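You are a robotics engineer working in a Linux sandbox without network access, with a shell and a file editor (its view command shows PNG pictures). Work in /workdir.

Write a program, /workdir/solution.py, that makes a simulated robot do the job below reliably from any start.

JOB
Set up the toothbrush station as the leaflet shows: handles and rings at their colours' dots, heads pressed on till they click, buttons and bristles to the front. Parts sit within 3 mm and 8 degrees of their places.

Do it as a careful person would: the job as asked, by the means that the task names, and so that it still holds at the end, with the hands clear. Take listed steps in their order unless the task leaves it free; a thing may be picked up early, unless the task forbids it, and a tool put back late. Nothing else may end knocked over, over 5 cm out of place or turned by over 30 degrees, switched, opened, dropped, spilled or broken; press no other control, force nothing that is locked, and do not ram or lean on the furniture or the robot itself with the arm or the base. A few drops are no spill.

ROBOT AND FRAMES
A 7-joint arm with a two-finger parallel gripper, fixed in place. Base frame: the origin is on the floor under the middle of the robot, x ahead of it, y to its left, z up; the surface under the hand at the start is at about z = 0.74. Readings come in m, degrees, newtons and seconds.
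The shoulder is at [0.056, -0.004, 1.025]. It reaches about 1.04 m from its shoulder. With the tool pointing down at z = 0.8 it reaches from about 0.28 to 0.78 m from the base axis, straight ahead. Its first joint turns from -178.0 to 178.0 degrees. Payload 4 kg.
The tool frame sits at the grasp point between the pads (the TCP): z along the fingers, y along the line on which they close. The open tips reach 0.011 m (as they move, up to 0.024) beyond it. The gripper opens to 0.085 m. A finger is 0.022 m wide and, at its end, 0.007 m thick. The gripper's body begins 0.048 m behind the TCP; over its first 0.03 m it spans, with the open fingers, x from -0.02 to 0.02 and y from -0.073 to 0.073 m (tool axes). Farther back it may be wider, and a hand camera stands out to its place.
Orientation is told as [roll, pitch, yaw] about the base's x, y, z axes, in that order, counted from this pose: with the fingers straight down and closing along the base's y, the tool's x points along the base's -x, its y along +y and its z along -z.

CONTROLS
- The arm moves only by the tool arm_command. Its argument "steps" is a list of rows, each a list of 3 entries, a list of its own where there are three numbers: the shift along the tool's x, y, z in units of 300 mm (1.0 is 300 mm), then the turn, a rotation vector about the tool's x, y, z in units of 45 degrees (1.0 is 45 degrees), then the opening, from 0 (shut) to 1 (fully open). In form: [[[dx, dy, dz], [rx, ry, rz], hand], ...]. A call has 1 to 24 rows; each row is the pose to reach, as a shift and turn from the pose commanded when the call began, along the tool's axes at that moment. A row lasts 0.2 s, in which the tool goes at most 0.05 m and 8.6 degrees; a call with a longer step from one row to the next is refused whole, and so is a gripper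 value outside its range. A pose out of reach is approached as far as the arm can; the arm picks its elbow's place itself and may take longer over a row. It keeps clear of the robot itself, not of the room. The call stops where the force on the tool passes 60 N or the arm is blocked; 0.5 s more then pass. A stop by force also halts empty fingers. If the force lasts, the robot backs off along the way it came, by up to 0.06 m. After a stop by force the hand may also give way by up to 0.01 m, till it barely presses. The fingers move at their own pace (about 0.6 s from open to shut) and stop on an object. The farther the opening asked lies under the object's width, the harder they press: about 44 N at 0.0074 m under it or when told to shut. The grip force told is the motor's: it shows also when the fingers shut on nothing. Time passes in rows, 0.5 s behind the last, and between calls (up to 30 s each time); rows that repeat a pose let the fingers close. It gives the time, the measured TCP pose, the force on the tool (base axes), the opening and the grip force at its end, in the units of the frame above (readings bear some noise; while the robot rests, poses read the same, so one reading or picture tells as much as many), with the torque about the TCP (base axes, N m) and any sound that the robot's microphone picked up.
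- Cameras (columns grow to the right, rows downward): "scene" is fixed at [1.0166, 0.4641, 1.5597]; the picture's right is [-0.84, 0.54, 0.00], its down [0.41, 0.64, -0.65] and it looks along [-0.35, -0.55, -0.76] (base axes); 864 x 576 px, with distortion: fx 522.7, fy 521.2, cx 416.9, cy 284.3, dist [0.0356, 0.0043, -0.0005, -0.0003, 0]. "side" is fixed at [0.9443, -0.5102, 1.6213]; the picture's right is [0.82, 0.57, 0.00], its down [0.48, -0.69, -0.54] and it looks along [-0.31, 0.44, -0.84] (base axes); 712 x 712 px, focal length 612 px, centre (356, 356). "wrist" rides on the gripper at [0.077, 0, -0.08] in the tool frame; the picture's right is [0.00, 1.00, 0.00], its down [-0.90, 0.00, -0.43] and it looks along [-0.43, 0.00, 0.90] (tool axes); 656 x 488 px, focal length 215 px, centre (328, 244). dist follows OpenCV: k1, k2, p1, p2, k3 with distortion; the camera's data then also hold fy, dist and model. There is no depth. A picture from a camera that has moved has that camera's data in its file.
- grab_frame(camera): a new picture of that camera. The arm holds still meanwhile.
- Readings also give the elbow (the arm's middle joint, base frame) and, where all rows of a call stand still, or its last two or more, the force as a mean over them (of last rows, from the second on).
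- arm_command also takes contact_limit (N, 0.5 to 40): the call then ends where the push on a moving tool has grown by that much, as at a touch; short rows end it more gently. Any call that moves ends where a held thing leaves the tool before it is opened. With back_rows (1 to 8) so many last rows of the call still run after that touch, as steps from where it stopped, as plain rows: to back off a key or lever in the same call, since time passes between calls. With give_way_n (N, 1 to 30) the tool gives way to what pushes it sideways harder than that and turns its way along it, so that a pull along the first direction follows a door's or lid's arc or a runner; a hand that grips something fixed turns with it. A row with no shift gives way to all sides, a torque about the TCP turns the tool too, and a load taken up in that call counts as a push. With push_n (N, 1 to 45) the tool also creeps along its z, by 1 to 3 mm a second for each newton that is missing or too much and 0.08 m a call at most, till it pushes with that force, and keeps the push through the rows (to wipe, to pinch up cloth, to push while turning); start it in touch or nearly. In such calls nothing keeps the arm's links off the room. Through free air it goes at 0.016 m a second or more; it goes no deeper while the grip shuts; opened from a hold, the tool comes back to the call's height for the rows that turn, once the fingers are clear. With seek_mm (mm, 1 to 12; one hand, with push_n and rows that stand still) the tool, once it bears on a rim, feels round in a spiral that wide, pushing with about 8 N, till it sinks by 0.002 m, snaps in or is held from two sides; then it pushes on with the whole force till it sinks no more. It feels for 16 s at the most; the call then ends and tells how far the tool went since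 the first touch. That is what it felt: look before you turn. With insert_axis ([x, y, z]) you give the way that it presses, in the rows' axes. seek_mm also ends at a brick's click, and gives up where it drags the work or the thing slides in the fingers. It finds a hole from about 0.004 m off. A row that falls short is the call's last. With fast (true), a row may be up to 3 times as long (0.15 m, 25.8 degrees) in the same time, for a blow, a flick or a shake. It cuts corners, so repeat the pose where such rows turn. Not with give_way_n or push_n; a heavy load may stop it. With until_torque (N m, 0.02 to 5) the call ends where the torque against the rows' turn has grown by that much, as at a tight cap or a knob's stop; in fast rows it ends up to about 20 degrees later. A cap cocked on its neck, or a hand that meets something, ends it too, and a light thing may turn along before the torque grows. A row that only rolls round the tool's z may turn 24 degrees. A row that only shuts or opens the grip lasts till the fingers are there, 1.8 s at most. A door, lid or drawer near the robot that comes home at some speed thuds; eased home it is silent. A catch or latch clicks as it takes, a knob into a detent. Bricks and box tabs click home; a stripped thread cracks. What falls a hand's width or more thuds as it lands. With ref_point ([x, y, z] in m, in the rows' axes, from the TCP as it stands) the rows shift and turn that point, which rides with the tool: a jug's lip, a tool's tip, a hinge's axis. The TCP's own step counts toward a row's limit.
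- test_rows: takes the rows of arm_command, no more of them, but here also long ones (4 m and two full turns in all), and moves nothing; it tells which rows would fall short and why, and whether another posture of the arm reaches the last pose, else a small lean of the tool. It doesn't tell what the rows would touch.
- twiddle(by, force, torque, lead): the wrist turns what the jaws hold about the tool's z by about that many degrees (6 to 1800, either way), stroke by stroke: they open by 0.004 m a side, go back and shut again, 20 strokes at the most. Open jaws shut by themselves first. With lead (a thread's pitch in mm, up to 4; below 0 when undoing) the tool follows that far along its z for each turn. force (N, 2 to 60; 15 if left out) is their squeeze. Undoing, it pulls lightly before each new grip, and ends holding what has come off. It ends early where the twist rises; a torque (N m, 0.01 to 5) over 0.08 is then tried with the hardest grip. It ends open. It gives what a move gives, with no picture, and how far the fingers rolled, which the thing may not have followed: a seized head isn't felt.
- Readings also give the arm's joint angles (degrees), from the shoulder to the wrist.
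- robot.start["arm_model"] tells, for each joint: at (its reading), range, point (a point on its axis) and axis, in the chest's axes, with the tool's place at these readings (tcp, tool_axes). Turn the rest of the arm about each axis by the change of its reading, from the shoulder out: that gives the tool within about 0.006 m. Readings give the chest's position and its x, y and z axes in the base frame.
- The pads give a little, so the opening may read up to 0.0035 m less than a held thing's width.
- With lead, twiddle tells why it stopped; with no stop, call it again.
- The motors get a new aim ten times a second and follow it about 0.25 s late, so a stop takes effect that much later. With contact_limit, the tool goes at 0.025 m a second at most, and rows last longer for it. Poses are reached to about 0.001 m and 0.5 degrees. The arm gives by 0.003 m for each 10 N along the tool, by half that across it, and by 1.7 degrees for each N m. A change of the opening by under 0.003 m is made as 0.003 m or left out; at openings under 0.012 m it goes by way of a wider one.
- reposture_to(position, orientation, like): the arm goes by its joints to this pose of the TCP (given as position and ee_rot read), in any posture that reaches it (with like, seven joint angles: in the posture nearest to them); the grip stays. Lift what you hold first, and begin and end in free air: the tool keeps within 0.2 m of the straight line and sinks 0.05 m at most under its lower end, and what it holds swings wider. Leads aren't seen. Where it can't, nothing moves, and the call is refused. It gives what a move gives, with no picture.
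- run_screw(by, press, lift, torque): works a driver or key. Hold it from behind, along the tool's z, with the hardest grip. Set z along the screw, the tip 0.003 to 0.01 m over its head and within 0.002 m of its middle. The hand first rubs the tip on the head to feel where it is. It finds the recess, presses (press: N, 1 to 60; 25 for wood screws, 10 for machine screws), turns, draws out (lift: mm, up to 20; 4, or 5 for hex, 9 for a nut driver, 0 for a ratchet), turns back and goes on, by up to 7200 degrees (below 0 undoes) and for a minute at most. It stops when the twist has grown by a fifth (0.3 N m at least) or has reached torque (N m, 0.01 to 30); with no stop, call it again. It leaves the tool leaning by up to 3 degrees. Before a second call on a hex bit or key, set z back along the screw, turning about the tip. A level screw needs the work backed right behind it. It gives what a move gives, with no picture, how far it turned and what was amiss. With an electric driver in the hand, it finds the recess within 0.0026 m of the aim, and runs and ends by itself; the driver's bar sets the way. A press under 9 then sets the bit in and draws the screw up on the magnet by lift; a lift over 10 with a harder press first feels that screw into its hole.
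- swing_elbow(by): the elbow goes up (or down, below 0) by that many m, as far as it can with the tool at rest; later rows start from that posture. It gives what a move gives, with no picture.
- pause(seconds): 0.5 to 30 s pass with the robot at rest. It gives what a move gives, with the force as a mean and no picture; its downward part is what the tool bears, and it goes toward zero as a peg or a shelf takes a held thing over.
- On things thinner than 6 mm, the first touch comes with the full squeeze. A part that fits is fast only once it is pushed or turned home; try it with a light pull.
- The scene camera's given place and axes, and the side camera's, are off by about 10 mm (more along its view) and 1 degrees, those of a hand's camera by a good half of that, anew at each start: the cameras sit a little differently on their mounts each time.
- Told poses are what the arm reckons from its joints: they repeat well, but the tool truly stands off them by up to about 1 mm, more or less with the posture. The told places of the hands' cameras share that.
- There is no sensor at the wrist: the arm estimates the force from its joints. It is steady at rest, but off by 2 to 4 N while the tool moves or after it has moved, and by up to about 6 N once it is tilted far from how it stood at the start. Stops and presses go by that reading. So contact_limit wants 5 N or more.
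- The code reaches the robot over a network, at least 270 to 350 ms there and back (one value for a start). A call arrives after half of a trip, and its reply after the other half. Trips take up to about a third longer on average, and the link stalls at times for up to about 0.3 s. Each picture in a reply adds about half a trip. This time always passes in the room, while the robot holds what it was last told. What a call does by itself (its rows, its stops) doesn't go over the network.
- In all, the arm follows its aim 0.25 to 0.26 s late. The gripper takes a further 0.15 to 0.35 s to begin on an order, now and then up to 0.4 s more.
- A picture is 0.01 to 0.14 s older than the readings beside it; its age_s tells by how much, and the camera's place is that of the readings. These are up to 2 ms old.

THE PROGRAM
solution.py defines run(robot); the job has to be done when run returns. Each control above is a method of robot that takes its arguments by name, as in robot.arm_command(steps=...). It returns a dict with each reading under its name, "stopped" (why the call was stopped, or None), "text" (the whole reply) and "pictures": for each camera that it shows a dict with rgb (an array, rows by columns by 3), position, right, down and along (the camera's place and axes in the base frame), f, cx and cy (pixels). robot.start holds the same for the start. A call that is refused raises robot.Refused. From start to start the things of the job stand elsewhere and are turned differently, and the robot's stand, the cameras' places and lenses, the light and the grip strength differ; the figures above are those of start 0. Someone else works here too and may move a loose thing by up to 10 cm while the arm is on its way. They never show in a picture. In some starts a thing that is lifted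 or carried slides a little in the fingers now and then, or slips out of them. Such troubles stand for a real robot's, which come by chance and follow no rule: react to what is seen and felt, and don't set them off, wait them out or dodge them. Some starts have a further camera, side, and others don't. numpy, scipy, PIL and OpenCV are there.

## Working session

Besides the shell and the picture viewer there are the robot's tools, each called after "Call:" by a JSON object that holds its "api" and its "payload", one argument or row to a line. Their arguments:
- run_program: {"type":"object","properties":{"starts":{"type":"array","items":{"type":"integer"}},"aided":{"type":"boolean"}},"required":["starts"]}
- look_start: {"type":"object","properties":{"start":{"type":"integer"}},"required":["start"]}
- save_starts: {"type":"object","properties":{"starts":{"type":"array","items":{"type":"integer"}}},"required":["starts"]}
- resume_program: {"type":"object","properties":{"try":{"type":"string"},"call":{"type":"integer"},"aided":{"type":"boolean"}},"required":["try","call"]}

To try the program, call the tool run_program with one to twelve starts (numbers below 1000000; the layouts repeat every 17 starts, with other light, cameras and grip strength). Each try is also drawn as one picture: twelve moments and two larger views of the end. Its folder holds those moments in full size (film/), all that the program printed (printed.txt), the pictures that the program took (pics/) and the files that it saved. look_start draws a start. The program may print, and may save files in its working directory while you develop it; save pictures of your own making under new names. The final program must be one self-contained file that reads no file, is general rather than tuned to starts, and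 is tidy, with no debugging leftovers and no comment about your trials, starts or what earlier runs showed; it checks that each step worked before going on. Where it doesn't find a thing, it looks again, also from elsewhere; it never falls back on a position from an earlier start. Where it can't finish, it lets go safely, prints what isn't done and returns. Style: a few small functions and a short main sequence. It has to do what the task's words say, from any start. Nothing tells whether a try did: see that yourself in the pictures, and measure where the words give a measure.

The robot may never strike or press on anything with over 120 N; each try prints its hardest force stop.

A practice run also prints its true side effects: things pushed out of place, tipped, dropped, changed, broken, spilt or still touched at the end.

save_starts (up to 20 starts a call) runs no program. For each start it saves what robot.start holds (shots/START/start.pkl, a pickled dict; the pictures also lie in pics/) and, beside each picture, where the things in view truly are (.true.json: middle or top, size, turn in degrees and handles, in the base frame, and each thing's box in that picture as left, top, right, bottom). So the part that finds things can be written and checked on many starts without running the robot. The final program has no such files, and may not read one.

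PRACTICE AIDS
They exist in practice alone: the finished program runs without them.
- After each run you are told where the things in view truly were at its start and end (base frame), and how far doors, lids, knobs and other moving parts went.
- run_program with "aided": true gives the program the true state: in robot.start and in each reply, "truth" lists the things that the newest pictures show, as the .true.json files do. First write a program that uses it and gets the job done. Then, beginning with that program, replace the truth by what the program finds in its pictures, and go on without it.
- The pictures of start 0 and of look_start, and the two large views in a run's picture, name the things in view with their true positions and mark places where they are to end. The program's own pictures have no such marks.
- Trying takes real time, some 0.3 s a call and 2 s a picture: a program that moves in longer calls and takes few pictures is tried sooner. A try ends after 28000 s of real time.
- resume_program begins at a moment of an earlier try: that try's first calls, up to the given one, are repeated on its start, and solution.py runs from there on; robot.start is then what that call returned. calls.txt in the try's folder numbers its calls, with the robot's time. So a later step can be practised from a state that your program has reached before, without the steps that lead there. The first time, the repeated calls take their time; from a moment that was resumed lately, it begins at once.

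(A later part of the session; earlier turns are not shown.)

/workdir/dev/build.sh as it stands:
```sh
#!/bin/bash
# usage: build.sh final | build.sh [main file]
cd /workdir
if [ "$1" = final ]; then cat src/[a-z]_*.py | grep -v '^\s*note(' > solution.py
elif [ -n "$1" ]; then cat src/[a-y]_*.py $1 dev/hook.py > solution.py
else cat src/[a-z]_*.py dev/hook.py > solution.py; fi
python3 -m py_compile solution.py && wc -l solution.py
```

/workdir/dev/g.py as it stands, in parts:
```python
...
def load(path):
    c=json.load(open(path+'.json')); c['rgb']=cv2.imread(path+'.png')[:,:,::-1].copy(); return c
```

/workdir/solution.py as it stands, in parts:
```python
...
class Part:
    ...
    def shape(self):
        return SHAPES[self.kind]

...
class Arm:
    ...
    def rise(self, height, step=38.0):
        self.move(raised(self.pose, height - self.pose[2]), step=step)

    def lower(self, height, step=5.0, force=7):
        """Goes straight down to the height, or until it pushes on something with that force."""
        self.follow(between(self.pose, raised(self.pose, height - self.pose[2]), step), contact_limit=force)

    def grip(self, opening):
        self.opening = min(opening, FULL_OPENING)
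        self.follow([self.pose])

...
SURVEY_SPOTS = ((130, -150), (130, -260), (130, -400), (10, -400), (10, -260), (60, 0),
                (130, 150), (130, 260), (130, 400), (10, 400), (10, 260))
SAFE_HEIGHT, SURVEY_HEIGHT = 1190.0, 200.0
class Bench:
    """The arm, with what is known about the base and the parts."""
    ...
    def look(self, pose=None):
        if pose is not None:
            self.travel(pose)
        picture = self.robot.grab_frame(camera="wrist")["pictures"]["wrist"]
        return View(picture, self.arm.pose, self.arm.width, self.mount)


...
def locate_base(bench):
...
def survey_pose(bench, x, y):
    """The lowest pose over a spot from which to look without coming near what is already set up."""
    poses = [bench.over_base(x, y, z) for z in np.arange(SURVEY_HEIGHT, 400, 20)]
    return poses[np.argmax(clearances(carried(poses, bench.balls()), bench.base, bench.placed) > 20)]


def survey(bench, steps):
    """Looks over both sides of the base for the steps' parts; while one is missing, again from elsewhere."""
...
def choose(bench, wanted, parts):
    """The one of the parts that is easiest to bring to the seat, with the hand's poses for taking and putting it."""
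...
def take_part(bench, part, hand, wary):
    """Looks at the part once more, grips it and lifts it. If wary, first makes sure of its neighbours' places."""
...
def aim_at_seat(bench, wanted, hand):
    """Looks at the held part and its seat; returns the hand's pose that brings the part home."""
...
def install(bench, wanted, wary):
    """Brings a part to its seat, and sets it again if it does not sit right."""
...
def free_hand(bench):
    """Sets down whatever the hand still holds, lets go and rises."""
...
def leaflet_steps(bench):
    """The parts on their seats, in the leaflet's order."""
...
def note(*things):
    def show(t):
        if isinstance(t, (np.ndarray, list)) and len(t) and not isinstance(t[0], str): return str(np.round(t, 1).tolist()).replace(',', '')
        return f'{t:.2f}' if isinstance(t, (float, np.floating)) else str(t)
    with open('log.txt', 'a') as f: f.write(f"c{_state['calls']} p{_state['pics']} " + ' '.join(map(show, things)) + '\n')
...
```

Call:
{"api": "run_program", "payload": {
  "starts": [100,101,102,103,104,105,106,107,108,109,110,111]
}}

```text
start 100: the program ran to its end; ended at 890 s after 550 calls; force stops 0; side effects: none; picture: runs/013_start100/film.png
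truly, at the start (base frame, m): drip cup middle [0.729, -0.448, 0.766], turned 28.0 degrees; teal brush handle middle [0.585, -0.32, 0.829], turned 81.0 degrees; teal marker ring middle [0.718, 0.174, 0.752], turned 92.0 degrees; drip cup middle [0.704, -0.359, 0.766], turned 24.0 degrees; pink brush handle middle [0.564, -0.446, 0.829], turned 81.0 degrees; pink marker ring middle [0.713, 0.302, 0.752], turned 92.0 degrees; drip cup middle [0.632, -0.361, 0.766], turned -88.0 degrees; blue brush handle middle [0.595, -0.257, 0.829], turned 81.0 degrees; blue marker ring middle [0.703, 0.13, 0.752], turned -159.0 degrees; drip cup middle [0.719, -0.277, 0.766], turned 81.0 degrees; yellow brush handle middle [0.575, -0.383, 0.829], turned 81.0 degrees; yellow marker ring middle [0.716, 0.238, 0.752], turned 92.0 degrees; mint toothpaste tube middle [0.588, 0.107, 0.811], turned 27.0 degrees; sand timer middle [0.576, 0.22, 0.79], turned 160.0 degrees; brush head middle [0.643, 0.108, 0.784], turned 92.0 degrees; brush head middle [0.64, 0.171, 0.784], turned 92.0 degrees
truly, at the end (base frame, m): drip cup middle [0.592, -0.052, 0.764], turned 8.0 degrees; teal brush handle middle [0.593, -0.163, 0.831], turned 89.0 degrees; teal marker ring middle [0.593, -0.163, 0.889], turned 52.0 degrees; drip cup middle [0.593, -0.109, 0.764], turned 4.0 degrees; pink brush handle middle [0.593, -0.109, 0.831], turned 90.0 degrees; pink marker ring middle [0.593, -0.109, 0.889], turned 62.0 degrees; drip cup middle [0.593, 0.003, 0.764], turned -39.0 degrees; blue brush handle middle [0.591, -0.052, 0.831], turned 91.0 degrees; blue marker ring middle [0.592, -0.052, 0.889], turned -152.0 degrees; drip cup middle [0.593, -0.163, 0.764], turned 81.0 degrees; yellow brush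 handle middle [0.592, 0.003, 0.831], turned 91.0 degrees; yellow marker ring middle [0.592, 0.003, 0.889], turned 73.0 degrees; mint toothpaste tube middle [0.654, -0.136, 0.809], turned -90.0 degrees; sand timer middle [0.655, -0.024, 0.788], turned 139.0 degrees; brush head middle [0.595, -0.163, 0.93], turned 90.0 degrees; brush head middle [0.595, -0.109, 0.93], turned 90.0 degrees
The toothbrush station is set up.

start 101: the program ran to its end; ended at 881 s after 553 calls; force stops 0; side effects: none; picture: runs/013_start101/film.png
truly, at the start (base frame, m): drip cup middle [0.685, -0.361, 0.766], turned 90.0 degrees; teal brush handle middle [0.56, -0.233, 0.829], turned 90.0 degrees; teal marker ring middle [0.71, 0.26, 0.752], turned 90.0 degrees; drip cup middle [0.627, -0.366, 0.766], turned 78.0 degrees; pink brush handle middle [0.56, -0.361, 0.829], turned 90.0 degrees; pink marker ring middle [0.711, 0.388, 0.752], turned 90.0 degrees; drip cup middle [0.625, -0.156, 0.766], turned -18.0 degrees; blue brush handle middle [0.56, -0.169, 0.829], turned 90.0 degrees; blue marker ring middle [0.71, 0.196, 0.752], turned 90.0 degrees; drip cup middle [0.732, -0.303, 0.766], turned 24.0 degrees; yellow brush handle middle [0.56, -0.297, 0.829], turned 90.0 degrees; yellow marker ring middle [0.717, 0.311, 0.752], turned 23.0 degrees; mint toothpaste tube middle [0.529, 0.322, 0.811], turned 173.0 degrees; sand timer middle [0.583, 0.354, 0.79], turned 9.0 degrees; brush head middle [0.632, 0.196, 0.784], turned 90.0 degrees; brush head middle [0.632, 0.26, 0.784], turned 90.0 degrees
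truly, at the end (base frame, m): drip cup middle [0.593, 0.048, 0.764], turned 160.0 degrees; teal brush handle middle [0.591, -0.065, 0.831], turned 90.0 degrees; teal marker ring middle [0.591, -0.064, 0.889], turned 60.0 degrees; drip cup middle [0.592, -0.008, 0.764], turned 78.0 degrees; pink brush handle middle [0.591, -0.008, 0.831], turned 91.0 degrees; pink marker ring middle [0.591, -0.007, 0.889], turned 61.0 degrees; drip cup middle [0.592, -0.064, 0.764], turned -8.0 degrees; blue brush handle middle [0.593, 0.049, 0.831], turned 91.0 degrees; blue marker ring middle [0.593, 0.049, 0.889], turned 80.0 degrees; drip cup middle [0.593, 0.104, 0.764], turned 85.0 degrees; yellow brush handle middle [0.592, 0.105, 0.831], turned 90.0 degrees; yellow marker ring middle [0.592, 0.105, 0.889], turned 64.0 degrees; mint toothpaste tube middle [0.654, -0.035, 0.809], turned 89.0 degrees; sand timer middle [0.653, 0.076, 0.788], turned -11.0 degrees; brush head middle [0.594, -0.065, 0.93], turned 90.0 degrees; brush head middle [0.594, -0.008, 0.93], turned 90.0 degrees
The toothbrush station is set up.

start 102: the program ran to its end; ended at 1053 s after 658 calls; force stops 0; side effects: none; picture: runs/013_start102/film.png
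truly, at the start (base frame, m): drip cup middle [0.633, -0.423, 0.766], turned -92.0 degrees; teal brush handle middle [0.582, -0.278, 0.829], turned 85.0 degrees; teal marker ring middle [0.705, 0.223, 0.752], turned 90.0 degrees; drip cup middle [0.692, -0.413, 0.766], turned 24.0 degrees; pink brush handle middle [0.571, -0.405, 0.829], turned 85.0 degrees; pink marker ring middle [0.705, 0.351, 0.752], turned 90.0 degrees; drip cup middle [0.659, -0.276, 0.766], turned -177.0 degrees; blue brush handle middle [0.587, -0.214, 0.829], turned 85.0 degrees; blue marker ring middle [0.705, 0.159, 0.752], turned 90.0 degrees; drip cup middle [0.665, -0.351, 0.766], turned -8.0 degrees; yellow brush handle middle [0.577, -0.342, 0.829], turned 85.0 degrees; yellow marker ring middle [0.712, 0.3, 0.752], turned -65.0 degrees; mint toothpaste tube middle [0.562, 0.174, 0.811], turned 128.0 degrees; sand timer middle [0.572, 0.321, 0.79], turned 134.0 degrees; brush head middle [0.627, 0.159, 0.784], turned 90.0 degrees; brush head middle [0.627, 0.223, 0.784], turned 90.0 degrees
truly, at the end (base frame, m): drip cup middle [0.594, 0.054, 0.764], turned 7.0 degrees; teal brush handle middle [0.592, -0.113, 0.831], turned 91.0 degrees; teal marker ring middle [0.593, -0.113, 0.889], turned 62.0 degrees; drip cup middle [0.594, -0.002, 0.764], turned 94.0 degrees; pink brush handle middle [0.593, -0.058, 0.831], turned 90.0 degrees; pink marker ring middle [0.593, -0.059, 0.889], turned 51.0 degrees; drip cup middle [0.593, -0.058, 0.764], turned 140.0 degrees; blue brush handle middle [0.593, -0.002, 0.831], turned 91.0 degrees; blue marker ring middle [0.594, -0.002, 0.889], turned 79.0 degrees; drip cup middle [0.593, -0.113, 0.764], turned 13.0 degrees; yellow brush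 handle middle [0.593, 0.054, 0.831], turned 91.0 degrees; yellow marker ring middle [0.593, 0.054, 0.889], turned -104.0 degrees; mint toothpaste tube middle [0.654, -0.085, 0.809], turned 90.0 degrees; sand timer middle [0.654, 0.026, 0.788], turned 104.0 degrees; brush head middle [0.595, -0.113, 0.93], turned 89.0 degrees; brush head middle [0.595, -0.058, 0.93], turned 89.0 degrees
Setback with the cup: things are not where they were seen.
The toothbrush station is set up.

start 103: the program ran to its end; ended at 863 s after 545 calls; force stops 0; side effects: none; picture: runs/013_start103/film.png
truly, at the start (base frame, m): drip cup middle [0.603, -0.42, 0.766], turned -172.0 degrees; teal brush handle middle [0.51, -0.283, 0.829], turned 90.0 degrees; teal marker ring middle [0.655, 0.223, 0.752], turned 90.0 degrees; drip cup middle [0.689, -0.41, 0.766], turned 90.0 degrees; pink brush handle middle [0.51, -0.411, 0.829], turned 90.0 degrees; pink marker ring middle [0.655, 0.351, 0.752], turned 90.0 degrees; drip cup middle [0.64, -0.213, 0.766], turned 19.0 degrees; blue brush handle middle [0.51, -0.219, 0.829], turned 90.0 degrees; blue marker ring middle [0.655, 0.159, 0.752], turned 90.0 degrees; drip cup middle [0.578, -0.353, 0.766], turned -83.0 degrees; yellow brush handle middle [0.51, -0.347, 0.829], turned 90.0 degrees; yellow marker ring middle [0.655, 0.287, 0.752], turned 90.0 degrees; mint toothpaste tube middle [0.471, 0.276, 0.811], turned 27.0 degrees; sand timer middle [0.535, 0.286, 0.79], turned 107.0 degrees; brush head middle [0.577, 0.159, 0.784], turned 90.0 degrees; brush head middle [0.577, 0.223, 0.784], turned 90.0 degrees
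truly, at the end (base frame, m): drip cup middle [0.542, -0.002, 0.764], turned -172.0 degrees; teal brush handle middle [0.542, -0.115, 0.831], turned 90.0 degrees; teal marker ring middle [0.542, -0.116, 0.889], turned 60.0 degrees; drip cup middle [0.543, 0.054, 0.764], turned 160.0 degrees; pink brush handle middle [0.542, -0.059, 0.831], turned 90.0 degrees; pink marker ring middle [0.543, -0.059, 0.889], turned 51.0 degrees; drip cup middle [0.543, -0.115, 0.764], turned 28.0 degrees; blue brush handle middle [0.541, -0.002, 0.831], turned 90.0 degrees; blue marker ring middle [0.541, -0.002, 0.889], turned 75.0 degrees; drip cup middle [0.543, -0.059, 0.764], turned -83.0 degrees; yellow brush handle middle [0.542, 0.053, 0.831], turned 91.0 degrees; yellow marker ring middle [0.542, 0.053, 0.889], turned 71.0 degrees; mint toothpaste tube middle [0.604, -0.085, 0.809], turned -90.0 degrees; sand timer middle [0.605, 0.027, 0.788], turned 77.0 degrees; brush head middle [0.544, -0.115, 0.93], turned 90.0 degrees; brush head middle [0.545, -0.059, 0.93], turned 90.0 degrees
The toothbrush station is set up.

start 104: the program ran to its end; ended at 852 s after 541 calls; force stops 0; side effects: none; picture: runs/013_start104/film.png
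truly, at the start (base frame, m): drip cup middle [0.64, -0.362, 0.766], turned -41.0 degrees; teal brush handle middle [0.564, -0.273, 0.829], turned 91.0 degrees; teal marker ring middle [0.716, 0.24, 0.752], turned 110.0 degrees; drip cup middle [0.618, -0.296, 0.766], turned 98.0 degrees; pink brush handle middle [0.566, -0.401, 0.829], turned 91.0 degrees; pink marker ring middle [0.705, 0.351, 0.752], turned 90.0 degrees; drip cup middle [0.622, -0.221, 0.766], turned -29.0 degrees; blue brush handle middle [0.562, -0.209, 0.829], turned 91.0 degrees; blue marker ring middle [0.705, 0.159, 0.752], turned 90.0 degrees; drip cup middle [0.726, -0.207, 0.766], turned -139.0 degrees; yellow brush handle middle [0.565, -0.337, 0.829], turned 91.0 degrees; yellow marker ring middle [0.705, 0.287, 0.752], turned 90.0 degrees; mint toothpaste tube middle [0.585, 0.252, 0.811], turned -92.0 degrees; sand timer middle [0.571, 0.324, 0.79], turned -149.0 degrees; brush head middle [0.627, 0.159, 0.784], turned 90.0 degrees; brush head middle [0.627, 0.223, 0.784], turned 90.0 degrees
truly, at the end (base frame, m): drip cup middle [0.592, -0.002, 0.764], turned 29.0 degrees; teal brush handle middle [0.591, -0.114, 0.831], turned 90.0 degrees; teal marker ring middle [0.592, -0.114, 0.889], turned 66.0 degrees; drip cup middle [0.593, 0.054, 0.764], turned 119.0 degrees; pink brush handle middle [0.593, -0.057, 0.831], turned 89.0 degrees; pink marker ring middle [0.592, -0.058, 0.889], turned 52.0 degrees; drip cup middle [0.592, -0.114, 0.764], turned -70.0 degrees; blue brush handle middle [0.591, -0.002, 0.831], turned 90.0 degrees; blue marker ring middle [0.591, -0.001, 0.889], turned 79.0 degrees; drip cup middle [0.593, -0.058, 0.764], turned -159.0 degrees; yellow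 brush handle middle [0.593, 0.053, 0.831], turned 92.0 degrees; yellow marker ring middle [0.594, 0.053, 0.889], turned 80.0 degrees; mint toothpaste tube middle [0.654, -0.085, 0.809], turned 90.0 degrees; sand timer middle [0.654, 0.027, 0.788], turned 171.0 degrees; brush head middle [0.594, -0.114, 0.93], turned 90.0 degrees; brush head middle [0.595, -0.057, 0.93], turned 89.0 degrees
The toothbrush station is set up.

start 105: the program ran to its end; ended at 915 s after 562 calls; force stops 0; side effects: none; picture: runs/013_start105/film.png
truly, at the start (base frame, m): drip cup middle [0.628, -0.231, 0.766], turned -178.0 degrees; teal brush handle middle [0.569, -0.24, 0.829], turned 94.0 degrees; teal marker ring middle [0.738, 0.264, 0.752], turned -49.0 degrees; drip cup middle [0.7, -0.271, 0.766], turned -27.0 degrees; pink brush handle middle [0.577, -0.368, 0.829], turned 94.0 degrees; pink marker ring middle [0.71, 0.403, 0.752], turned 93.0 degrees; drip cup middle [0.668, -0.354, 0.766], turned -30.0 degrees; blue brush handle middle [0.565, -0.177, 0.829], turned 94.0 degrees; blue marker ring middle [0.722, 0.211, 0.752], turned 93.0 degrees; drip cup middle [0.722, -0.158, 0.766], turned -162.0 degrees; yellow brush handle middle [0.573, -0.304, 0.829], turned 94.0 degrees; yellow marker ring middle [0.714, 0.339, 0.752], turned 93.0 degrees; mint toothpaste tube middle [0.575, 0.387, 0.811], turned -105.0 degrees; sand timer middle [0.572, 0.31, 0.79], turned 175.0 degrees; brush head middle [0.644, 0.207, 0.784], turned 93.0 degrees; brush head middle [0.64, 0.27, 0.784], turned 93.0 degrees
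truly, at the end (base frame, m): drip cup middle [0.593, -0.063, 0.764], turned -158.0 degrees; teal brush handle middle [0.593, -0.063, 0.831], turned 90.0 degrees; teal marker ring middle [0.593, -0.063, 0.889], turned -57.0 degrees; drip cup middle [0.593, 0.048, 0.764], turned 34.0 degrees; pink brush handle middle [0.592, -0.008, 0.831], turned 90.0 degrees; pink marker ring middle [0.592, -0.008, 0.889], turned 68.0 degrees; drip cup middle [0.593, 0.104, 0.764], turned 40.0 degrees; blue brush handle middle [0.593, 0.048, 0.831], turned 90.0 degrees; blue marker ring middle [0.592, 0.049, 0.889], turned 84.0 degrees; drip cup middle [0.593, -0.008, 0.764], turned 172.0 degrees; yellow brush handle middle [0.592, 0.104, 0.831], turned 91.0 degrees; yellow marker ring middle [0.593, 0.104, 0.889], turned 75.0 degrees; mint toothpaste tube middle [0.654, -0.035, 0.809], turned 89.0 degrees; sand timer middle [0.654, 0.077, 0.788], turned 145.0 degrees; brush head middle [0.595, -0.063, 0.93], turned 90.0 degrees; brush head middle [0.595, -0.008, 0.93], turned 90.0 degrees
Setback with the cup: things are not where they were seen.
The toothbrush station is set up.

start 106: the program ran to its end; ended at 1255 s after 613 calls; force stops 0; side effects: none; picture: runs/013_start106/film.png
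truly, at the start (base frame, m): drip cup middle [0.642, -0.31, 0.766], turned 91.0 degrees; teal brush handle middle [0.514, -0.185, 0.829], turned 91.0 degrees; teal marker ring middle [0.655, 0.323, 0.752], turned 90.0 degrees; drip cup middle [0.576, -0.298, 0.766], turned 109.0 degrees; pink brush handle middle [0.517, -0.313, 0.829], turned 91.0 degrees; pink marker ring middle [0.655, 0.451, 0.752], turned 90.0 degrees; drip cup middle [0.639, -0.182, 0.766], turned 91.0 degrees; blue brush handle middle [0.513, -0.121, 0.829], turned 91.0 degrees; blue marker ring middle [0.655, 0.259, 0.752], turned 90.0 degrees; drip cup middle [0.571, -0.118, 0.766], turned 121.0 degrees; yellow brush handle middle [0.516, -0.249, 0.829], turned 91.0 degrees; yellow marker ring middle [0.655, 0.387, 0.752], turned 90.0 degrees; mint toothpaste tube middle [0.53, 0.307, 0.811], turned -39.0 degrees; sand timer middle [0.47, 0.324, 0.79], turned 108.0 degrees; brush head middle [0.577, 0.259, 0.784], turned 90.0 degrees; brush head middle [0.577, 0.323, 0.784], turned 90.0 degrees
truly, at the end (base frame, m): drip cup middle [0.544, 0.043, 0.764], turned 169.0 degrees; teal brush handle middle [0.543, -0.014, 0.831], turned 90.0 degrees; teal marker ring middle [0.655, 0.323, 0.752], turned 90.0 degrees; drip cup middle [0.543, -0.014, 0.764], turned 139.0 degrees; pink brush handle middle [0.628, -0.17, 0.762], turned 76.0 degrees; pink marker ring middle [0.655, 0.451, 0.752], turned 90.0 degrees; drip cup middle [0.544, 0.098, 0.764], turned 161.0 degrees; blue brush handle middle [0.513, -0.121, 0.829], turned 91.0 degrees; blue marker ring middle [0.655, 0.259, 0.752], turned 90.0 degrees; drip cup middle [0.543, 0.154, 0.764], turned -160.0 degrees; yellow brush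 handle middle [0.515, -0.249, 0.829], turned 91.0 degrees; yellow marker ring middle [0.655, 0.387, 0.752], turned 90.0 degrees; mint toothpaste tube middle [0.53, 0.307, 0.811], turned -39.0 degrees; sand timer middle [0.47, 0.324, 0.79], turned 108.0 degrees; brush head middle [0.577, 0.259, 0.784], turned 90.0 degrees; brush head middle [0.577, 0.323, 0.784], turned 90.0 degrees
Setback with the pink handle: the fingers are empty.
Setback with the pink handle: it is not found.
Setback with the pink handle: it is not found.
Setback with the pink handle: it is not found.
Setback with the pink handle: it is not found.
Stopping, as the pink handle could not be put in place. Not in place: pink handle, blue handle, yellow handle, teal ring, pink ring, blue ring, yellow ring, head, head, head, head, timer, tube.

start 107: the program ran to its end; ended at 897 s after 579 calls; force stops 0; side effects: none; picture: runs/013_start107/film.png
truly, at the start (base frame, m): drip cup middle [0.69, -0.428, 0.766], turned -9.0 degrees; teal brush handle middle [0.51, -0.333, 0.829], turned 90.0 degrees; teal marker ring middle [0.655, 0.173, 0.752], turned 90.0 degrees; drip cup middle [0.664, -0.326, 0.766], turned -38.0 degrees; pink brush handle middle [0.51, -0.461, 0.829], turned 90.0 degrees; pink marker ring middle [0.655, 0.301, 0.752], turned 90.0 degrees; drip cup middle [0.59, -0.341, 0.766], turned -169.0 degrees; blue brush handle middle [0.51, -0.269, 0.829], turned 90.0 degrees; blue marker ring middle [0.655, 0.109, 0.752], turned 90.0 degrees; drip cup middle [0.678, -0.26, 0.766], turned -133.0 degrees; yellow brush handle middle [0.51, -0.397, 0.829], turned 90.0 degrees; yellow marker ring middle [0.635, 0.223, 0.752], turned -95.0 degrees; mint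 toothpaste tube middle [0.53, 0.313, 0.811], turned -137.0 degrees; sand timer middle [0.489, 0.188, 0.79], turned -53.0 degrees; brush head middle [0.577, 0.109, 0.784], turned 90.0 degrees; brush head middle [0.577, 0.173, 0.784], turned 90.0 degrees
truly, at the end (base frame, m): drip cup middle [0.542, 0.004, 0.764], turned 62.0 degrees; teal brush handle middle [0.542, -0.164, 0.831], turned 90.0 degrees; teal marker ring middle [0.542, -0.164, 0.889], turned 57.0 degrees; drip cup middle [0.542, -0.052, 0.764], turned -48.0 degrees; pink brush handle middle [0.541, -0.107, 0.831], turned 89.0 degrees; pink marker ring middle [0.541, -0.107, 0.889], turned 51.0 degrees; drip cup middle [0.543, -0.163, 0.764], turned -159.0 degrees; blue brush handle middle [0.541, -0.052, 0.831], turned 91.0 degrees; blue marker ring middle [0.541, -0.053, 0.889], turned 61.0 degrees; drip cup middle [0.542, -0.107, 0.764], turned -162.0 degrees; yellow brush handle middle [0.542, 0.004, 0.831], turned 89.0 degrees; yellow marker ring middle [0.542, 0.004, 0.889], turned -114.0 degrees; mint toothpaste tube middle [0.604, -0.137, 0.809], turned 90.0 degrees; sand timer middle [0.604, -0.024, 0.788], turned -73.0 degrees; brush head middle [0.544, -0.164, 0.93], turned 90.0 degrees; brush head middle [0.544, -0.107, 0.93], turned 90.0 degrees
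The toothbrush station is set up.

start 108: the program ran to its end; ended at 916 s after 543 calls; force stops 0; side effects: none; picture: runs/013_start108/film.png
truly, at the start (base frame, m): drip cup middle [0.647, -0.458, 0.766], turned 69.0 degrees; teal brush handle middle [0.56, -0.333, 0.829], turned 90.0 degrees; teal marker ring middle [0.705, 0.173, 0.752], turned 90.0 degrees; drip cup middle [0.638, -0.263, 0.766], turned -70.0 degrees; pink brush handle middle [0.56, -0.461, 0.829], turned 90.0 degrees; pink marker ring middle [0.705, 0.301, 0.752], turned 90.0 degrees; drip cup middle [0.657, -0.332, 0.766], turned 41.0 degrees; blue brush handle middle [0.56, -0.269, 0.829], turned 90.0 degrees; blue marker ring middle [0.705, 0.109, 0.752], turned 90.0 degrees; drip cup middle [0.722, -0.265, 0.766], turned 49.0 degrees; yellow brush handle middle [0.56, -0.397, 0.829], turned 90.0 degrees; yellow marker ring middle [0.705, 0.237, 0.752], turned 90.0 degrees; mint toothpaste tube middle [0.549, 0.196, 0.811], turned -154.0 degrees; sand timer middle [0.536, 0.104, 0.79], turned -117.0 degrees; brush head middle [0.627, 0.109, 0.784], turned 90.0 degrees; brush head middle [0.627, 0.173, 0.784], turned 90.0 degrees
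truly, at the end (base frame, m): drip cup middle [0.592, 0.004, 0.764], turned 149.0 degrees; teal brush handle middle [0.592, -0.165, 0.831], turned 90.0 degrees; teal marker ring middle [0.592, -0.165, 0.889], turned 50.0 degrees; drip cup middle [0.593, -0.165, 0.764], turned -70.0 degrees; pink brush handle middle [0.592, -0.107, 0.831], turned 89.0 degrees; pink marker ring middle [0.592, -0.108, 0.889], turned 51.0 degrees; drip cup middle [0.593, -0.107, 0.764], turned 31.0 degrees; blue brush handle middle [0.593, -0.052, 0.831], turned 91.0 degrees; blue marker ring middle [0.593, -0.052, 0.889], turned 69.0 degrees; drip cup middle [0.594, -0.052, 0.764], turned 19.0 degrees; yellow brush handle middle [0.591, 0.004, 0.831], turned 91.0 degrees; yellow marker ring middle [0.591, 0.004, 0.889], turned 73.0 degrees; mint toothpaste tube middle [0.655, -0.135, 0.809], turned 90.0 degrees; sand timer middle [0.654, -0.024, 0.788], turned -127.0 degrees; brush head middle [0.595, -0.165, 0.93], turned 89.0 degrees; brush head middle [0.595, -0.107, 0.93], turned 90.0 degrees
The toothbrush station is set up.

start 109: the program ran to its end; ended at 908 s after 543 calls; force stops 0; side effects: none; picture: runs/013_start109/film.png
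truly, at the start (base frame, m): drip cup middle [0.642, -0.394, 0.766], turned 176.0 degrees; teal brush handle middle [0.581, -0.277, 0.829], turned 94.0 degrees; teal marker ring middle [0.711, 0.214, 0.752], turned 87.0 degrees; drip cup middle [0.704, -0.286, 0.766], turned -160.0 degrees; pink brush handle middle [0.589, -0.405, 0.829], turned 94.0 degrees; pink marker ring middle [0.717, 0.342, 0.752], turned 87.0 degrees; drip cup middle [0.636, -0.331, 0.766], turned 6.0 degrees; blue brush handle middle [0.577, -0.213, 0.829], turned 94.0 degrees; blue marker ring middle [0.708, 0.15, 0.752], turned 87.0 degrees; drip cup middle [0.717, -0.213, 0.766], turned 111.0 degrees; yellow brush handle middle [0.585, -0.341, 0.829], turned 94.0 degrees; yellow marker ring middle [0.699, 0.273, 0.752], turned 104.0 degrees; mint toothpaste tube middle [0.568, 0.237, 0.811], turned 129.0 degrees; sand timer middle [0.553, 0.153, 0.79], turned -66.0 degrees; brush head middle [0.63, 0.154, 0.784], turned 87.0 degrees; brush head middle [0.633, 0.218, 0.784], turned 87.0 degrees
truly, at the end (base frame, m): drip cup middle [0.593, 0.054, 0.764], turned -114.0 degrees; teal brush handle middle [0.594, -0.114, 0.831], turned 90.0 degrees; teal marker ring middle [0.594, -0.114, 0.889], turned 58.0 degrees; drip cup middle [0.593, -0.058, 0.764], turned -179.0 degrees; pink brush handle middle [0.594, -0.058, 0.831], turned 90.0 degrees; pink marker ring middle [0.594, -0.059, 0.889], turned 48.0 degrees; drip cup middle [0.593, -0.002, 0.764], turned -5.0 degrees; blue brush handle middle [0.593, -0.002, 0.831], turned 90.0 degrees; blue marker ring middle [0.593, -0.002, 0.889], turned 74.0 degrees; drip cup middle [0.593, -0.114, 0.764], turned 122.0 degrees; yellow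 brush handle middle [0.592, 0.054, 0.831], turned 91.0 degrees; yellow marker ring middle [0.593, 0.054, 0.889], turned 93.0 degrees; mint toothpaste tube middle [0.654, -0.085, 0.809], turned 89.0 degrees; sand timer middle [0.654, 0.027, 0.788], turned -85.0 degrees; brush head middle [0.596, -0.114, 0.93], turned 90.0 degrees; brush head middle [0.596, -0.058, 0.93], turned 90.0 degrees
The toothbrush station is set up.

start 110: the program ran to its end; ended at 851 s after 531 calls; force stops 0; side effects: none; picture: runs/013_start110/film.png
truly, at the start (base frame, m): drip cup middle [0.645, -0.396, 0.766], turned 12.0 degrees; teal brush handle middle [0.56, -0.283, 0.829], turned 90.0 degrees; teal marker ring middle [0.696, 0.204, 0.752], turned -24.0 degrees; drip cup middle [0.61, -0.338, 0.766], turned 90.0 degrees; pink brush handle middle [0.56, -0.411, 0.829], turned 90.0 degrees; pink marker ring middle [0.715, 0.348, 0.752], turned 90.0 degrees; drip cup middle [0.726, -0.34, 0.766], turned -99.0 degrees; blue brush handle middle [0.56, -0.219, 0.829], turned 90.0 degrees; blue marker ring middle [0.717, 0.156, 0.752], turned 90.0 degrees; drip cup middle [0.725, -0.213, 0.766], turned 30.0 degrees; yellow brush handle middle [0.56, -0.347, 0.829], turned 90.0 degrees; yellow marker ring middle [0.701, 0.28, 0.752], turned -169.0 degrees; mint toothpaste tube middle [0.583, 0.354, 0.811], turned -11.0 degrees; sand timer middle [0.532, 0.326, 0.79], turned -12.0 degrees; brush head middle [0.639, 0.155, 0.784], turned 90.0 degrees; brush head middle [0.639, 0.219, 0.784], turned 90.0 degrees
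truly, at the end (base frame, m): drip cup middle [0.593, -0.058, 0.764], turned 2.0 degrees; teal brush handle middle [0.592, -0.113, 0.831], turned 90.0 degrees; teal marker ring middle [0.592, -0.113, 0.889], turned -52.0 degrees; drip cup middle [0.593, 0.055, 0.764], turned 160.0 degrees; pink brush handle middle [0.592, -0.057, 0.831], turned 90.0 degrees; pink marker ring middle [0.593, -0.057, 0.889], turned 51.0 degrees; drip cup middle [0.593, -0.001, 0.764], turned -29.0 degrees; blue brush handle middle [0.592, -0.001, 0.831], turned 91.0 degrees; blue marker ring middle [0.592, -0.002, 0.889], turned 80.0 degrees; drip cup middle [0.593, -0.114, 0.764], turned 40.0 degrees; yellow brush handle middle [0.593, 0.055, 0.831], turned 91.0 degrees; yellow marker ring middle [0.593, 0.055, 0.889], turned -177.0 degrees; mint toothpaste tube middle [0.654, -0.085, 0.809], turned -90.0 degrees; sand timer middle [0.654, 0.026, 0.788], turned -32.0 degrees; brush head middle [0.595, -0.113, 0.93], turned 90.0 degrees; brush head middle [0.595, -0.058, 0.93], turned 89.0 degrees
The toothbrush station is set up.

start 111: the program ran to its end; ended at 860 s after 532 calls; force stops 0; side effects: none; picture: runs/013_start111/film.png
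truly, at the start (base frame, m): drip cup middle [0.635, -0.261, 0.766], turned 90.0 degrees; teal brush handle middle [0.51, -0.133, 0.829], turned 90.0 degrees; teal marker ring middle [0.647, 0.393, 0.752], turned -163.0 degrees; drip cup middle [0.596, -0.182, 0.766], turned -87.0 degrees; pink brush handle middle [0.51, -0.261, 0.829], turned 90.0 degrees; pink marker ring middle [0.655, 0.501, 0.752], turned 90.0 degrees; drip cup middle [0.672, -0.103, 0.766], turned -115.0 degrees; blue brush handle middle [0.51, -0.069, 0.829], turned 90.0 degrees; blue marker ring middle [0.636, 0.316, 0.752], turned -102.0 degrees; drip cup middle [0.687, -0.255, 0.766], turned -93.0 degrees; yellow brush handle middle [0.51, -0.197, 0.829], turned 90.0 degrees; yellow marker ring middle [0.64, 0.44, 0.752], turned -87.0 degrees; mint toothpaste tube middle [0.509, 0.409, 0.811], turned -23.0 degrees; sand timer middle [0.495, 0.455, 0.79], turned 90.0 degrees; brush head middle [0.577, 0.309, 0.784], turned 90.0 degrees; brush head middle [0.577, 0.373, 0.784], turned 90.0 degrees
truly, at the end (base frame, m): drip cup middle [0.542, 0.149, 0.764], turned 151.0 degrees; teal brush handle middle [0.542, 0.037, 0.831], turned 89.0 degrees; teal marker ring middle [0.541, 0.036, 0.889], turned 115.0 degrees; drip cup middle [0.542, 0.093, 0.764], turned -26.0 degrees; pink brush handle middle [0.541, 0.093, 0.831], turned 90.0 degrees; pink marker ring middle [0.541, 0.093, 0.889], turned 60.0 degrees; drip cup middle [0.543, 0.037, 0.764], turned -104.0 degrees; blue brush handle middle [0.541, 0.149, 0.831], turned 89.0 degrees; blue marker ring middle [0.541, 0.149, 0.889], turned -83.0 degrees; drip cup middle [0.543, 0.204, 0.764], turned -33.0 degrees; yellow brush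 handle middle [0.543, 0.205, 0.831], turned 90.0 degrees; yellow marker ring middle [0.542, 0.204, 0.889], turned -77.0 degrees; mint toothpaste tube middle [0.604, 0.064, 0.809], turned 90.0 degrees; sand timer middle [0.603, 0.175, 0.788], turned 29.0 degrees; brush head middle [0.544, 0.037, 0.93], turned 90.0 degrees; brush head middle [0.544, 0.093, 0.93], turned 90.0 degrees
The toothbrush station is set up.
```

```bash
cd /workdir; grep -n -B8 -A3 "fingers are empty" runs/013_start106/log.txt | cut -c1-200; python3 dev/rep.py 013 | cut -c1-150
```

```text
54-c176 p39   seat [-0.2 -0.1] 0.77
55-c182 p39   push (0, 0) [0.0 0.0 -0.8 0.2 -0.1 0.2] [0.4 -0.7 1.8] False
56-c185 p40   check [-0.1 0.1 0.0 0.0 0.0 0.3] 0.81
57-c185 p40 plan pink handle 0.91 [517.2 -312.8 872.1 0.0 0.0 -26.7] [543.2 41.9 874.1 0.0 0.0 -28.0]
58-c188 p41 take pink handle [0.2 0.2 0.0 0.0 0.0 0.6] 0.81
59-c198 p41   gripped 24.80 43.70 [0.3 0.5 1.1 -0.2 -0.2 -0.0]
60-c201 p41     HEARD thud
61-c201 p41     STOPPED stopped in row 7: the held thing left the tool; the commanded pose is now the measured one
62:c201 p41 TROUBLE pink handle the fingers are empty
63-c231 p52 survey 
64-   blue handle [ 513.1 -120.8  747.9    0.     0.     1.4] 
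65-   yellow handle [ 515.8 -249.   747.9    0.     0.     1.1] 
== 013_start100 18 checks; press 20:964.9s 20:965.5s 20:965.8s 20:965.2s
   c532 p91 tube held [-0.5, -5.0, -0.7] [-1.7, 0.3, -0.0] 0.59
   tube pushes 0,0:4.2 0,0:4.3 0,0:2.9
== 013_start101 18 checks; press 20:966.4s 20:966.1s 20:965.9s 20:965.7s
   c541 p91 tube held [2.5, -2.4, -0.1] [-1.0, -1.2, 0.0] 0.85
== 013_start102 18 checks; press 20:964.8s 20:963.8s 20:965.1s 20:964.4s
   p21 take cup [0.0 -0.1 0.0 0.0 0.0 0.0] 0.19
   c60 p21 TROUBLE cup things are not where they were seen
   p97 take timer [-0.0 0.1 0.0 0.0 0.0 0.0] 0.67
   p101 take tube [-0.1 -0.3 0.0 0.0 0.0 6.6] 0.84
   c581 p103 tube held [2.0, -4.1, -0.1] [-1.7, -0.5, 0.0] 0.8
   c646 p107 tube held [-0.3, -4.4, -1.2] [-2.0, 0.1, 0.0] 0.89
   tube pushes 0,0:4.9 0,0:4.9 0,0:3.5 0,0:3.5 1.3,0:3.7 1.3,0:3.7 -1.3,0:25.5 0,1.3:25.3 0,-1.3:25.5 2.8,0:4.0 2.8,0:4.0 -2.8,0:4.5 -2.8,0:4.6 0,0:3.
== 013_start103 18 checks; press 20:965.4s 20:964.9s 20:964.2s 20:966.0s
   c520 p91 tube held [-0.2, -2.2, -2.9] [-0.7, -0.1, 0.0] 0.85
   tube pushes 0,0:3.7 0,0:3.4 0,0:1.8
== 013_start104 18 checks; press 20:966.0s 20:965.0s 20:965.1s 20:965.4s
   p56 teal ring check [-0.5 0.7 0.0 0.0 0.0 0.0] 0.44
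   c528 p91 tube held [-3.6, 2.3, -0.1] [1.1, 1.5, 0.0] 0.86
== 013_start105 18 checks; press 20:966.9s 20:950.4s 20:965.7s 20:968.3s
   p25 take cup [1.4 0.5 0.0 0.0 0.0 0.0] 0.17
   c87 p25 TROUBLE cup things are not where they were seen
   c430 p83 head held [-0.5, -0.9, -2.2] [-0.4, -0.5, 0.0] 0.71
== 013_start106 5 checks; press 
   c101 p27 cup held [-0.6, -0.2, -0.3] [-0.2, 0.1, -0.0] 0.58
   c201 p41 HEARD thud
   c201 p41 STOPPED stopped in row 7: the held thing left the tool; the commanded pose is now the measured one
   c201 p41 TROUBLE pink handle the fingers are empty
   c231 p52 TROUBLE missing Counter({('handle', 'pink'): 1})
   c257 p63 TROUBLE missing Counter({('handle', 'pink'): 1})
   c282 p74 TROUBLE missing Counter({('handle', 'pink'): 1})
   c282 p74 TROUBLE pink handle it is not found
   c313 p85 TROUBLE missing Counter({('handle', 'pink'): 1})
   c338 p96 TROUBLE missing Counter({('handle', 'pink'): 1})
   c364 p107 TROUBLE missing Counter({('handle', 'pink'): 1})
   c364 p107 TROUBLE pink handle it is not found
   c392 p118 TROUBLE missing Counter({('handle', 'pink'): 1})
   c416 p129 TROUBLE missing Counter({('handle', 'pink'): 1})
   c445 p140 TROUBLE missing Counter({('handle', 'pink'): 1})
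   c445 p140 TROUBLE pink handle it is not found
   c472 p151 TROUBLE missing Counter({('handle', 'pink'): 1})
   c500 p162 TROUBLE missing Counter({('handle', 'pink'): 1})
   c528 p173 TROUBLE missing Counter({('handle', 'pink'): 1})
   c528 p173 TROUBLE pink handle it is not found
   c558 p184 TROUBLE missing Counter({('handle', 'pink'): 1})
   c583 p195 TROUBLE missing Counter({('handle', 'pink'): 1})
   c610 p206 TROUBLE missing Counter({('handle', 'pink'): 1})
== 013_start107 20 checks; press 20:965.2s 20:964.6s 20:964.8s 20:965.3s
   c206 p43 pink handle held [0.3, 0.3, -0.5] [-0.3, -0.1, -3.2] 0.85
   p52 yellow handle check [-1.3 0.2 0.0 0.0 0.0 5.8] 0.75
   p54 yellow handle check [-1.6 0.3 -0.9 0.0 0.0 6.7] 0.78
   c273 p54 TROUBLE sits wrong
   c315 p61 teal ring held [-2.0, -1.1, 2.2] [-0.9, 1.4, -0.0] 0.77
   p64 teal ring check [0.5 -0.2 0.0 0.0 0.0 0.0] 0.42
   teal ring pushes 0,0:5.7 0,0:5.6 0,0:0.8
   c485 p87 head held [-0.3, 0.1, -1.6] [0.3, -0.5, 0.0] 0.59
   p89 take head [0.6 0.0 0.0 0.0 0.0 -5.6] 0.81
   c567 p99 tube held [-2.4, 2.1, 0.1] [1.0, 0.9, 0.0] 0.82
== 013_start108 18 checks; press 20:965.9s 20:965.5s 20:965.4s 20:965.2s
   c421 p75 head held [-1.2, -0.5, -2.0] [-0.5, -0.3, -0.0] 0.78
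   c530 p91 tube held [4.2, -4.4, -0.6] [-1.9, -1.9, 0.1] 0.86
== 013_start109 18 checks; press 20:952.9s 20:958.8s 20:961.1s 20:954.5s
   c535 p91 tube held [2.3, -2.1, 0.3] [-1.1, -1.0, 0.0] 0.88
== 013_start110 18 checks; press 20:965.9s 20:966.3s 20:963.9s 20:965.8s
   c435 p79 head held [-0.7, -4.9, -0.5] [-3.8, -0.0, -0.0] 0.66
   c509 p91 tube held [0.2, -0.2, -2.2] [0.2, -0.5, -0.0] 0.88
   tube pushes 0,0:3.6 0,0:3.6 0,0:2.5
== 013_start111 18 checks; press 20:965.8s 20:965.5s 20:966.4s 20:967.1s
   c524 p91 tube held [1.2, -3.4, -1.4] [-1.5, -0.3, 0.0] 0.87
```

View /workdir/runs/013_start106/film.png

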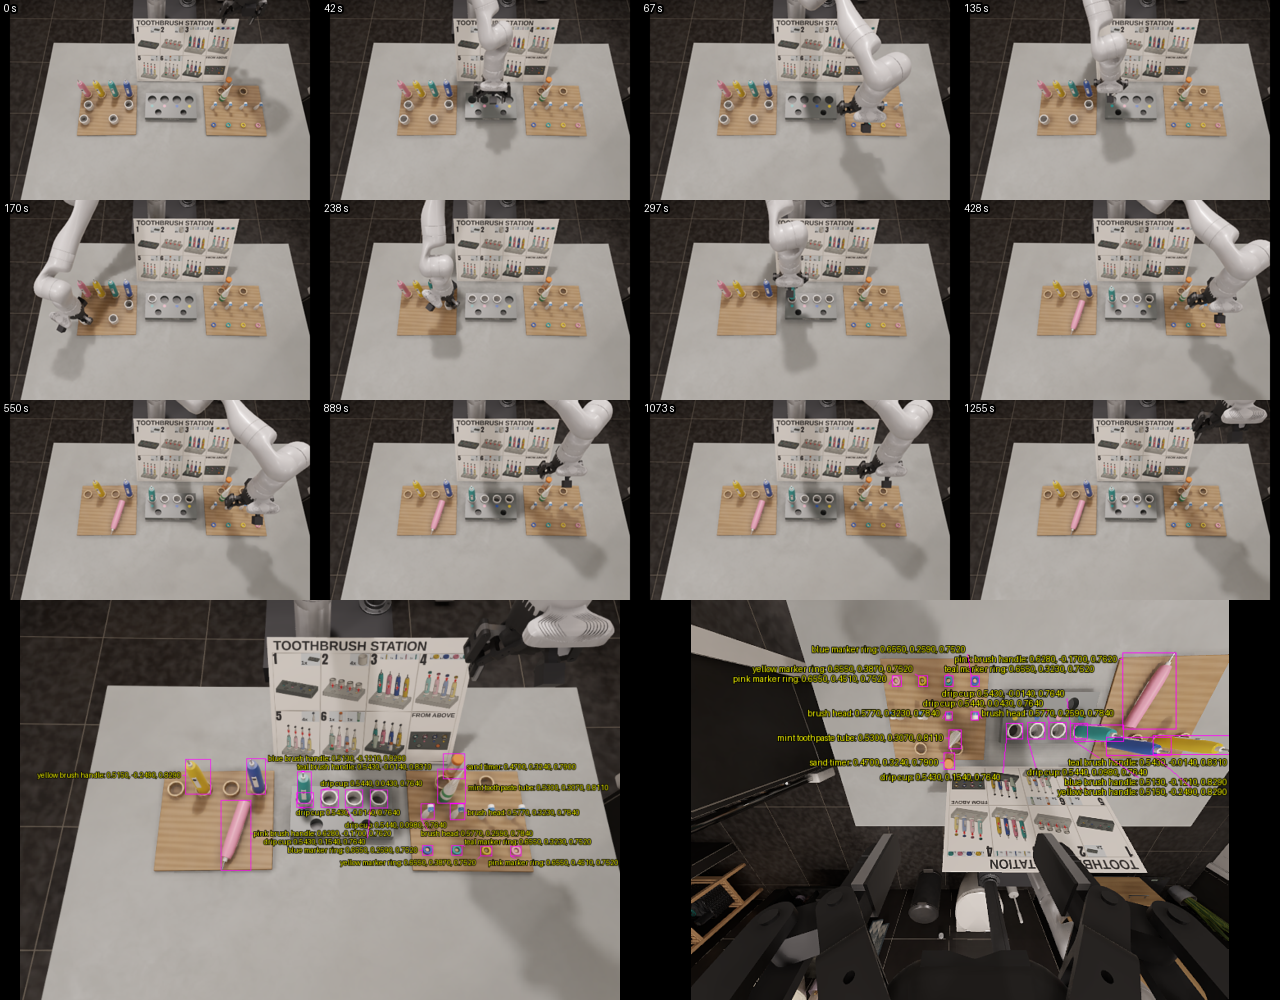

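```bash
cd /workdir
cat > dev/drop.py <<'E'


# ---- dev: injected drops
_drop = {'armed': None, 'rng': None}
class _Dropper:
    def __init__(s, robot):
        s._r = robot; s.start = robot.start; s.Refused = robot.Refused
        _drop['rng'] = np.random.default_rng(int(abs(robot.start['pictures']['scene']['position'][0]) * 1e6) + SEED)
    def __getattr__(s, name): return getattr(s._r, name)
    def arm_command(s, steps, **kw):
        if _drop['armed'] is not None and len(steps) > 2:
            if _drop['armed'] < len(steps) or 'contact_limit' in kw:
                k = min(_drop['armed'], len(steps) - 1); _drop['armed'] = None
                rows = [[a, b, c if i < k else _drop['open']] for i, (a, b, c) in enumerate(steps[:k + 3])]
                rep = s._r.arm_command(steps=rows + rows[-1:])
                note('    DROP at', np.multiply(rep['position'], 1000), rep.get('heard'))
                s._r.arm_command(steps=[[[0, 0, 0], [0, 0, 0], _drop['open']]] * 3)
                return s._r.arm_command(steps=[[[0, 0, -0.1], [0, 0, 0], _drop['open']], [[0, 0, -0.2], [0, 0, 0], _drop['open']], [[0, 0, -0.2], [0, 0, 0], 0]] + [[[0, 0, -0.2], [0, 0, 0], 0]] * 5)
            _drop['armed'] -= len(steps)
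        return s._r.arm_command(steps=steps, **kw)
def arm_drop(bench, low=1, high=18):
    _drop['armed'] = int(_drop['rng'].integers(low, high)); _drop['open'] = (bench.held.shape.width + 8) / 85
E
cat > dev/m_party.py <<'E'
SEED = 0
def run(robot):
    robot = _Dropper(robot)
    bench = Bench(robot)
    locate_base(bench); steps = leaflet_steps(bench); survey(bench, steps)
    keep = int(_drop['rng'].integers(4))
    for i, wanted in enumerate(steps):
        slot = i % 4 if i < 16 else -1
        try:
            if slot == keep:
                install(bench, wanted, False)
            elif slot in (-1, (keep + 1) % 4, (keep + 2) % 4):
                part, take, put = choose(bench, wanted, [p for p in bench.loose if p.name == wanted.name])
                take_part(bench, part, take, False)
                arm_drop(bench)
                aim_at_seat(bench, wanted, put)
                bench.arm.lower(bench.arm.pose[2] - 15)
        except Trouble as t:
            note('TROUBLE', wanted, t)
            free_hand(bench)
    bench.arm.grip(85)
    note('FINAL')
    for shift in (0, 30):
        for x, y in SURVEY_SPOTS: bench.look(survey_pose(bench, x + shift, y + shift))
    bench.arm.rise(SAFE_HEIGHT)
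    rep = robot.grab_frame(camera='scene')
E
cp solution.py solution_013.py; cat dev/drop.py dev/m_party.py > /tmp/m.py; dev/build.sh /tmp/m.py; python3 -c "
import json,glob
t=json.load(open(glob.glob('shots/0/pics/*scene*.true.json')[0])); print({k:(v if k!='things' else v[1]) for k,v in t.items()})"
```

```text
1208 solution.py
{'time_s': 0.0, 'things': {'name': 'teal brush handle', 'centre': [0.582, -0.278, 0.829], 'size': [0.029, 0.029, 0.162], 'yaw': 85.0, 'tilt': 0, 'foot_top_z': [0.748, 0.91], 'box': [396, 181, 410, 241]}}
```

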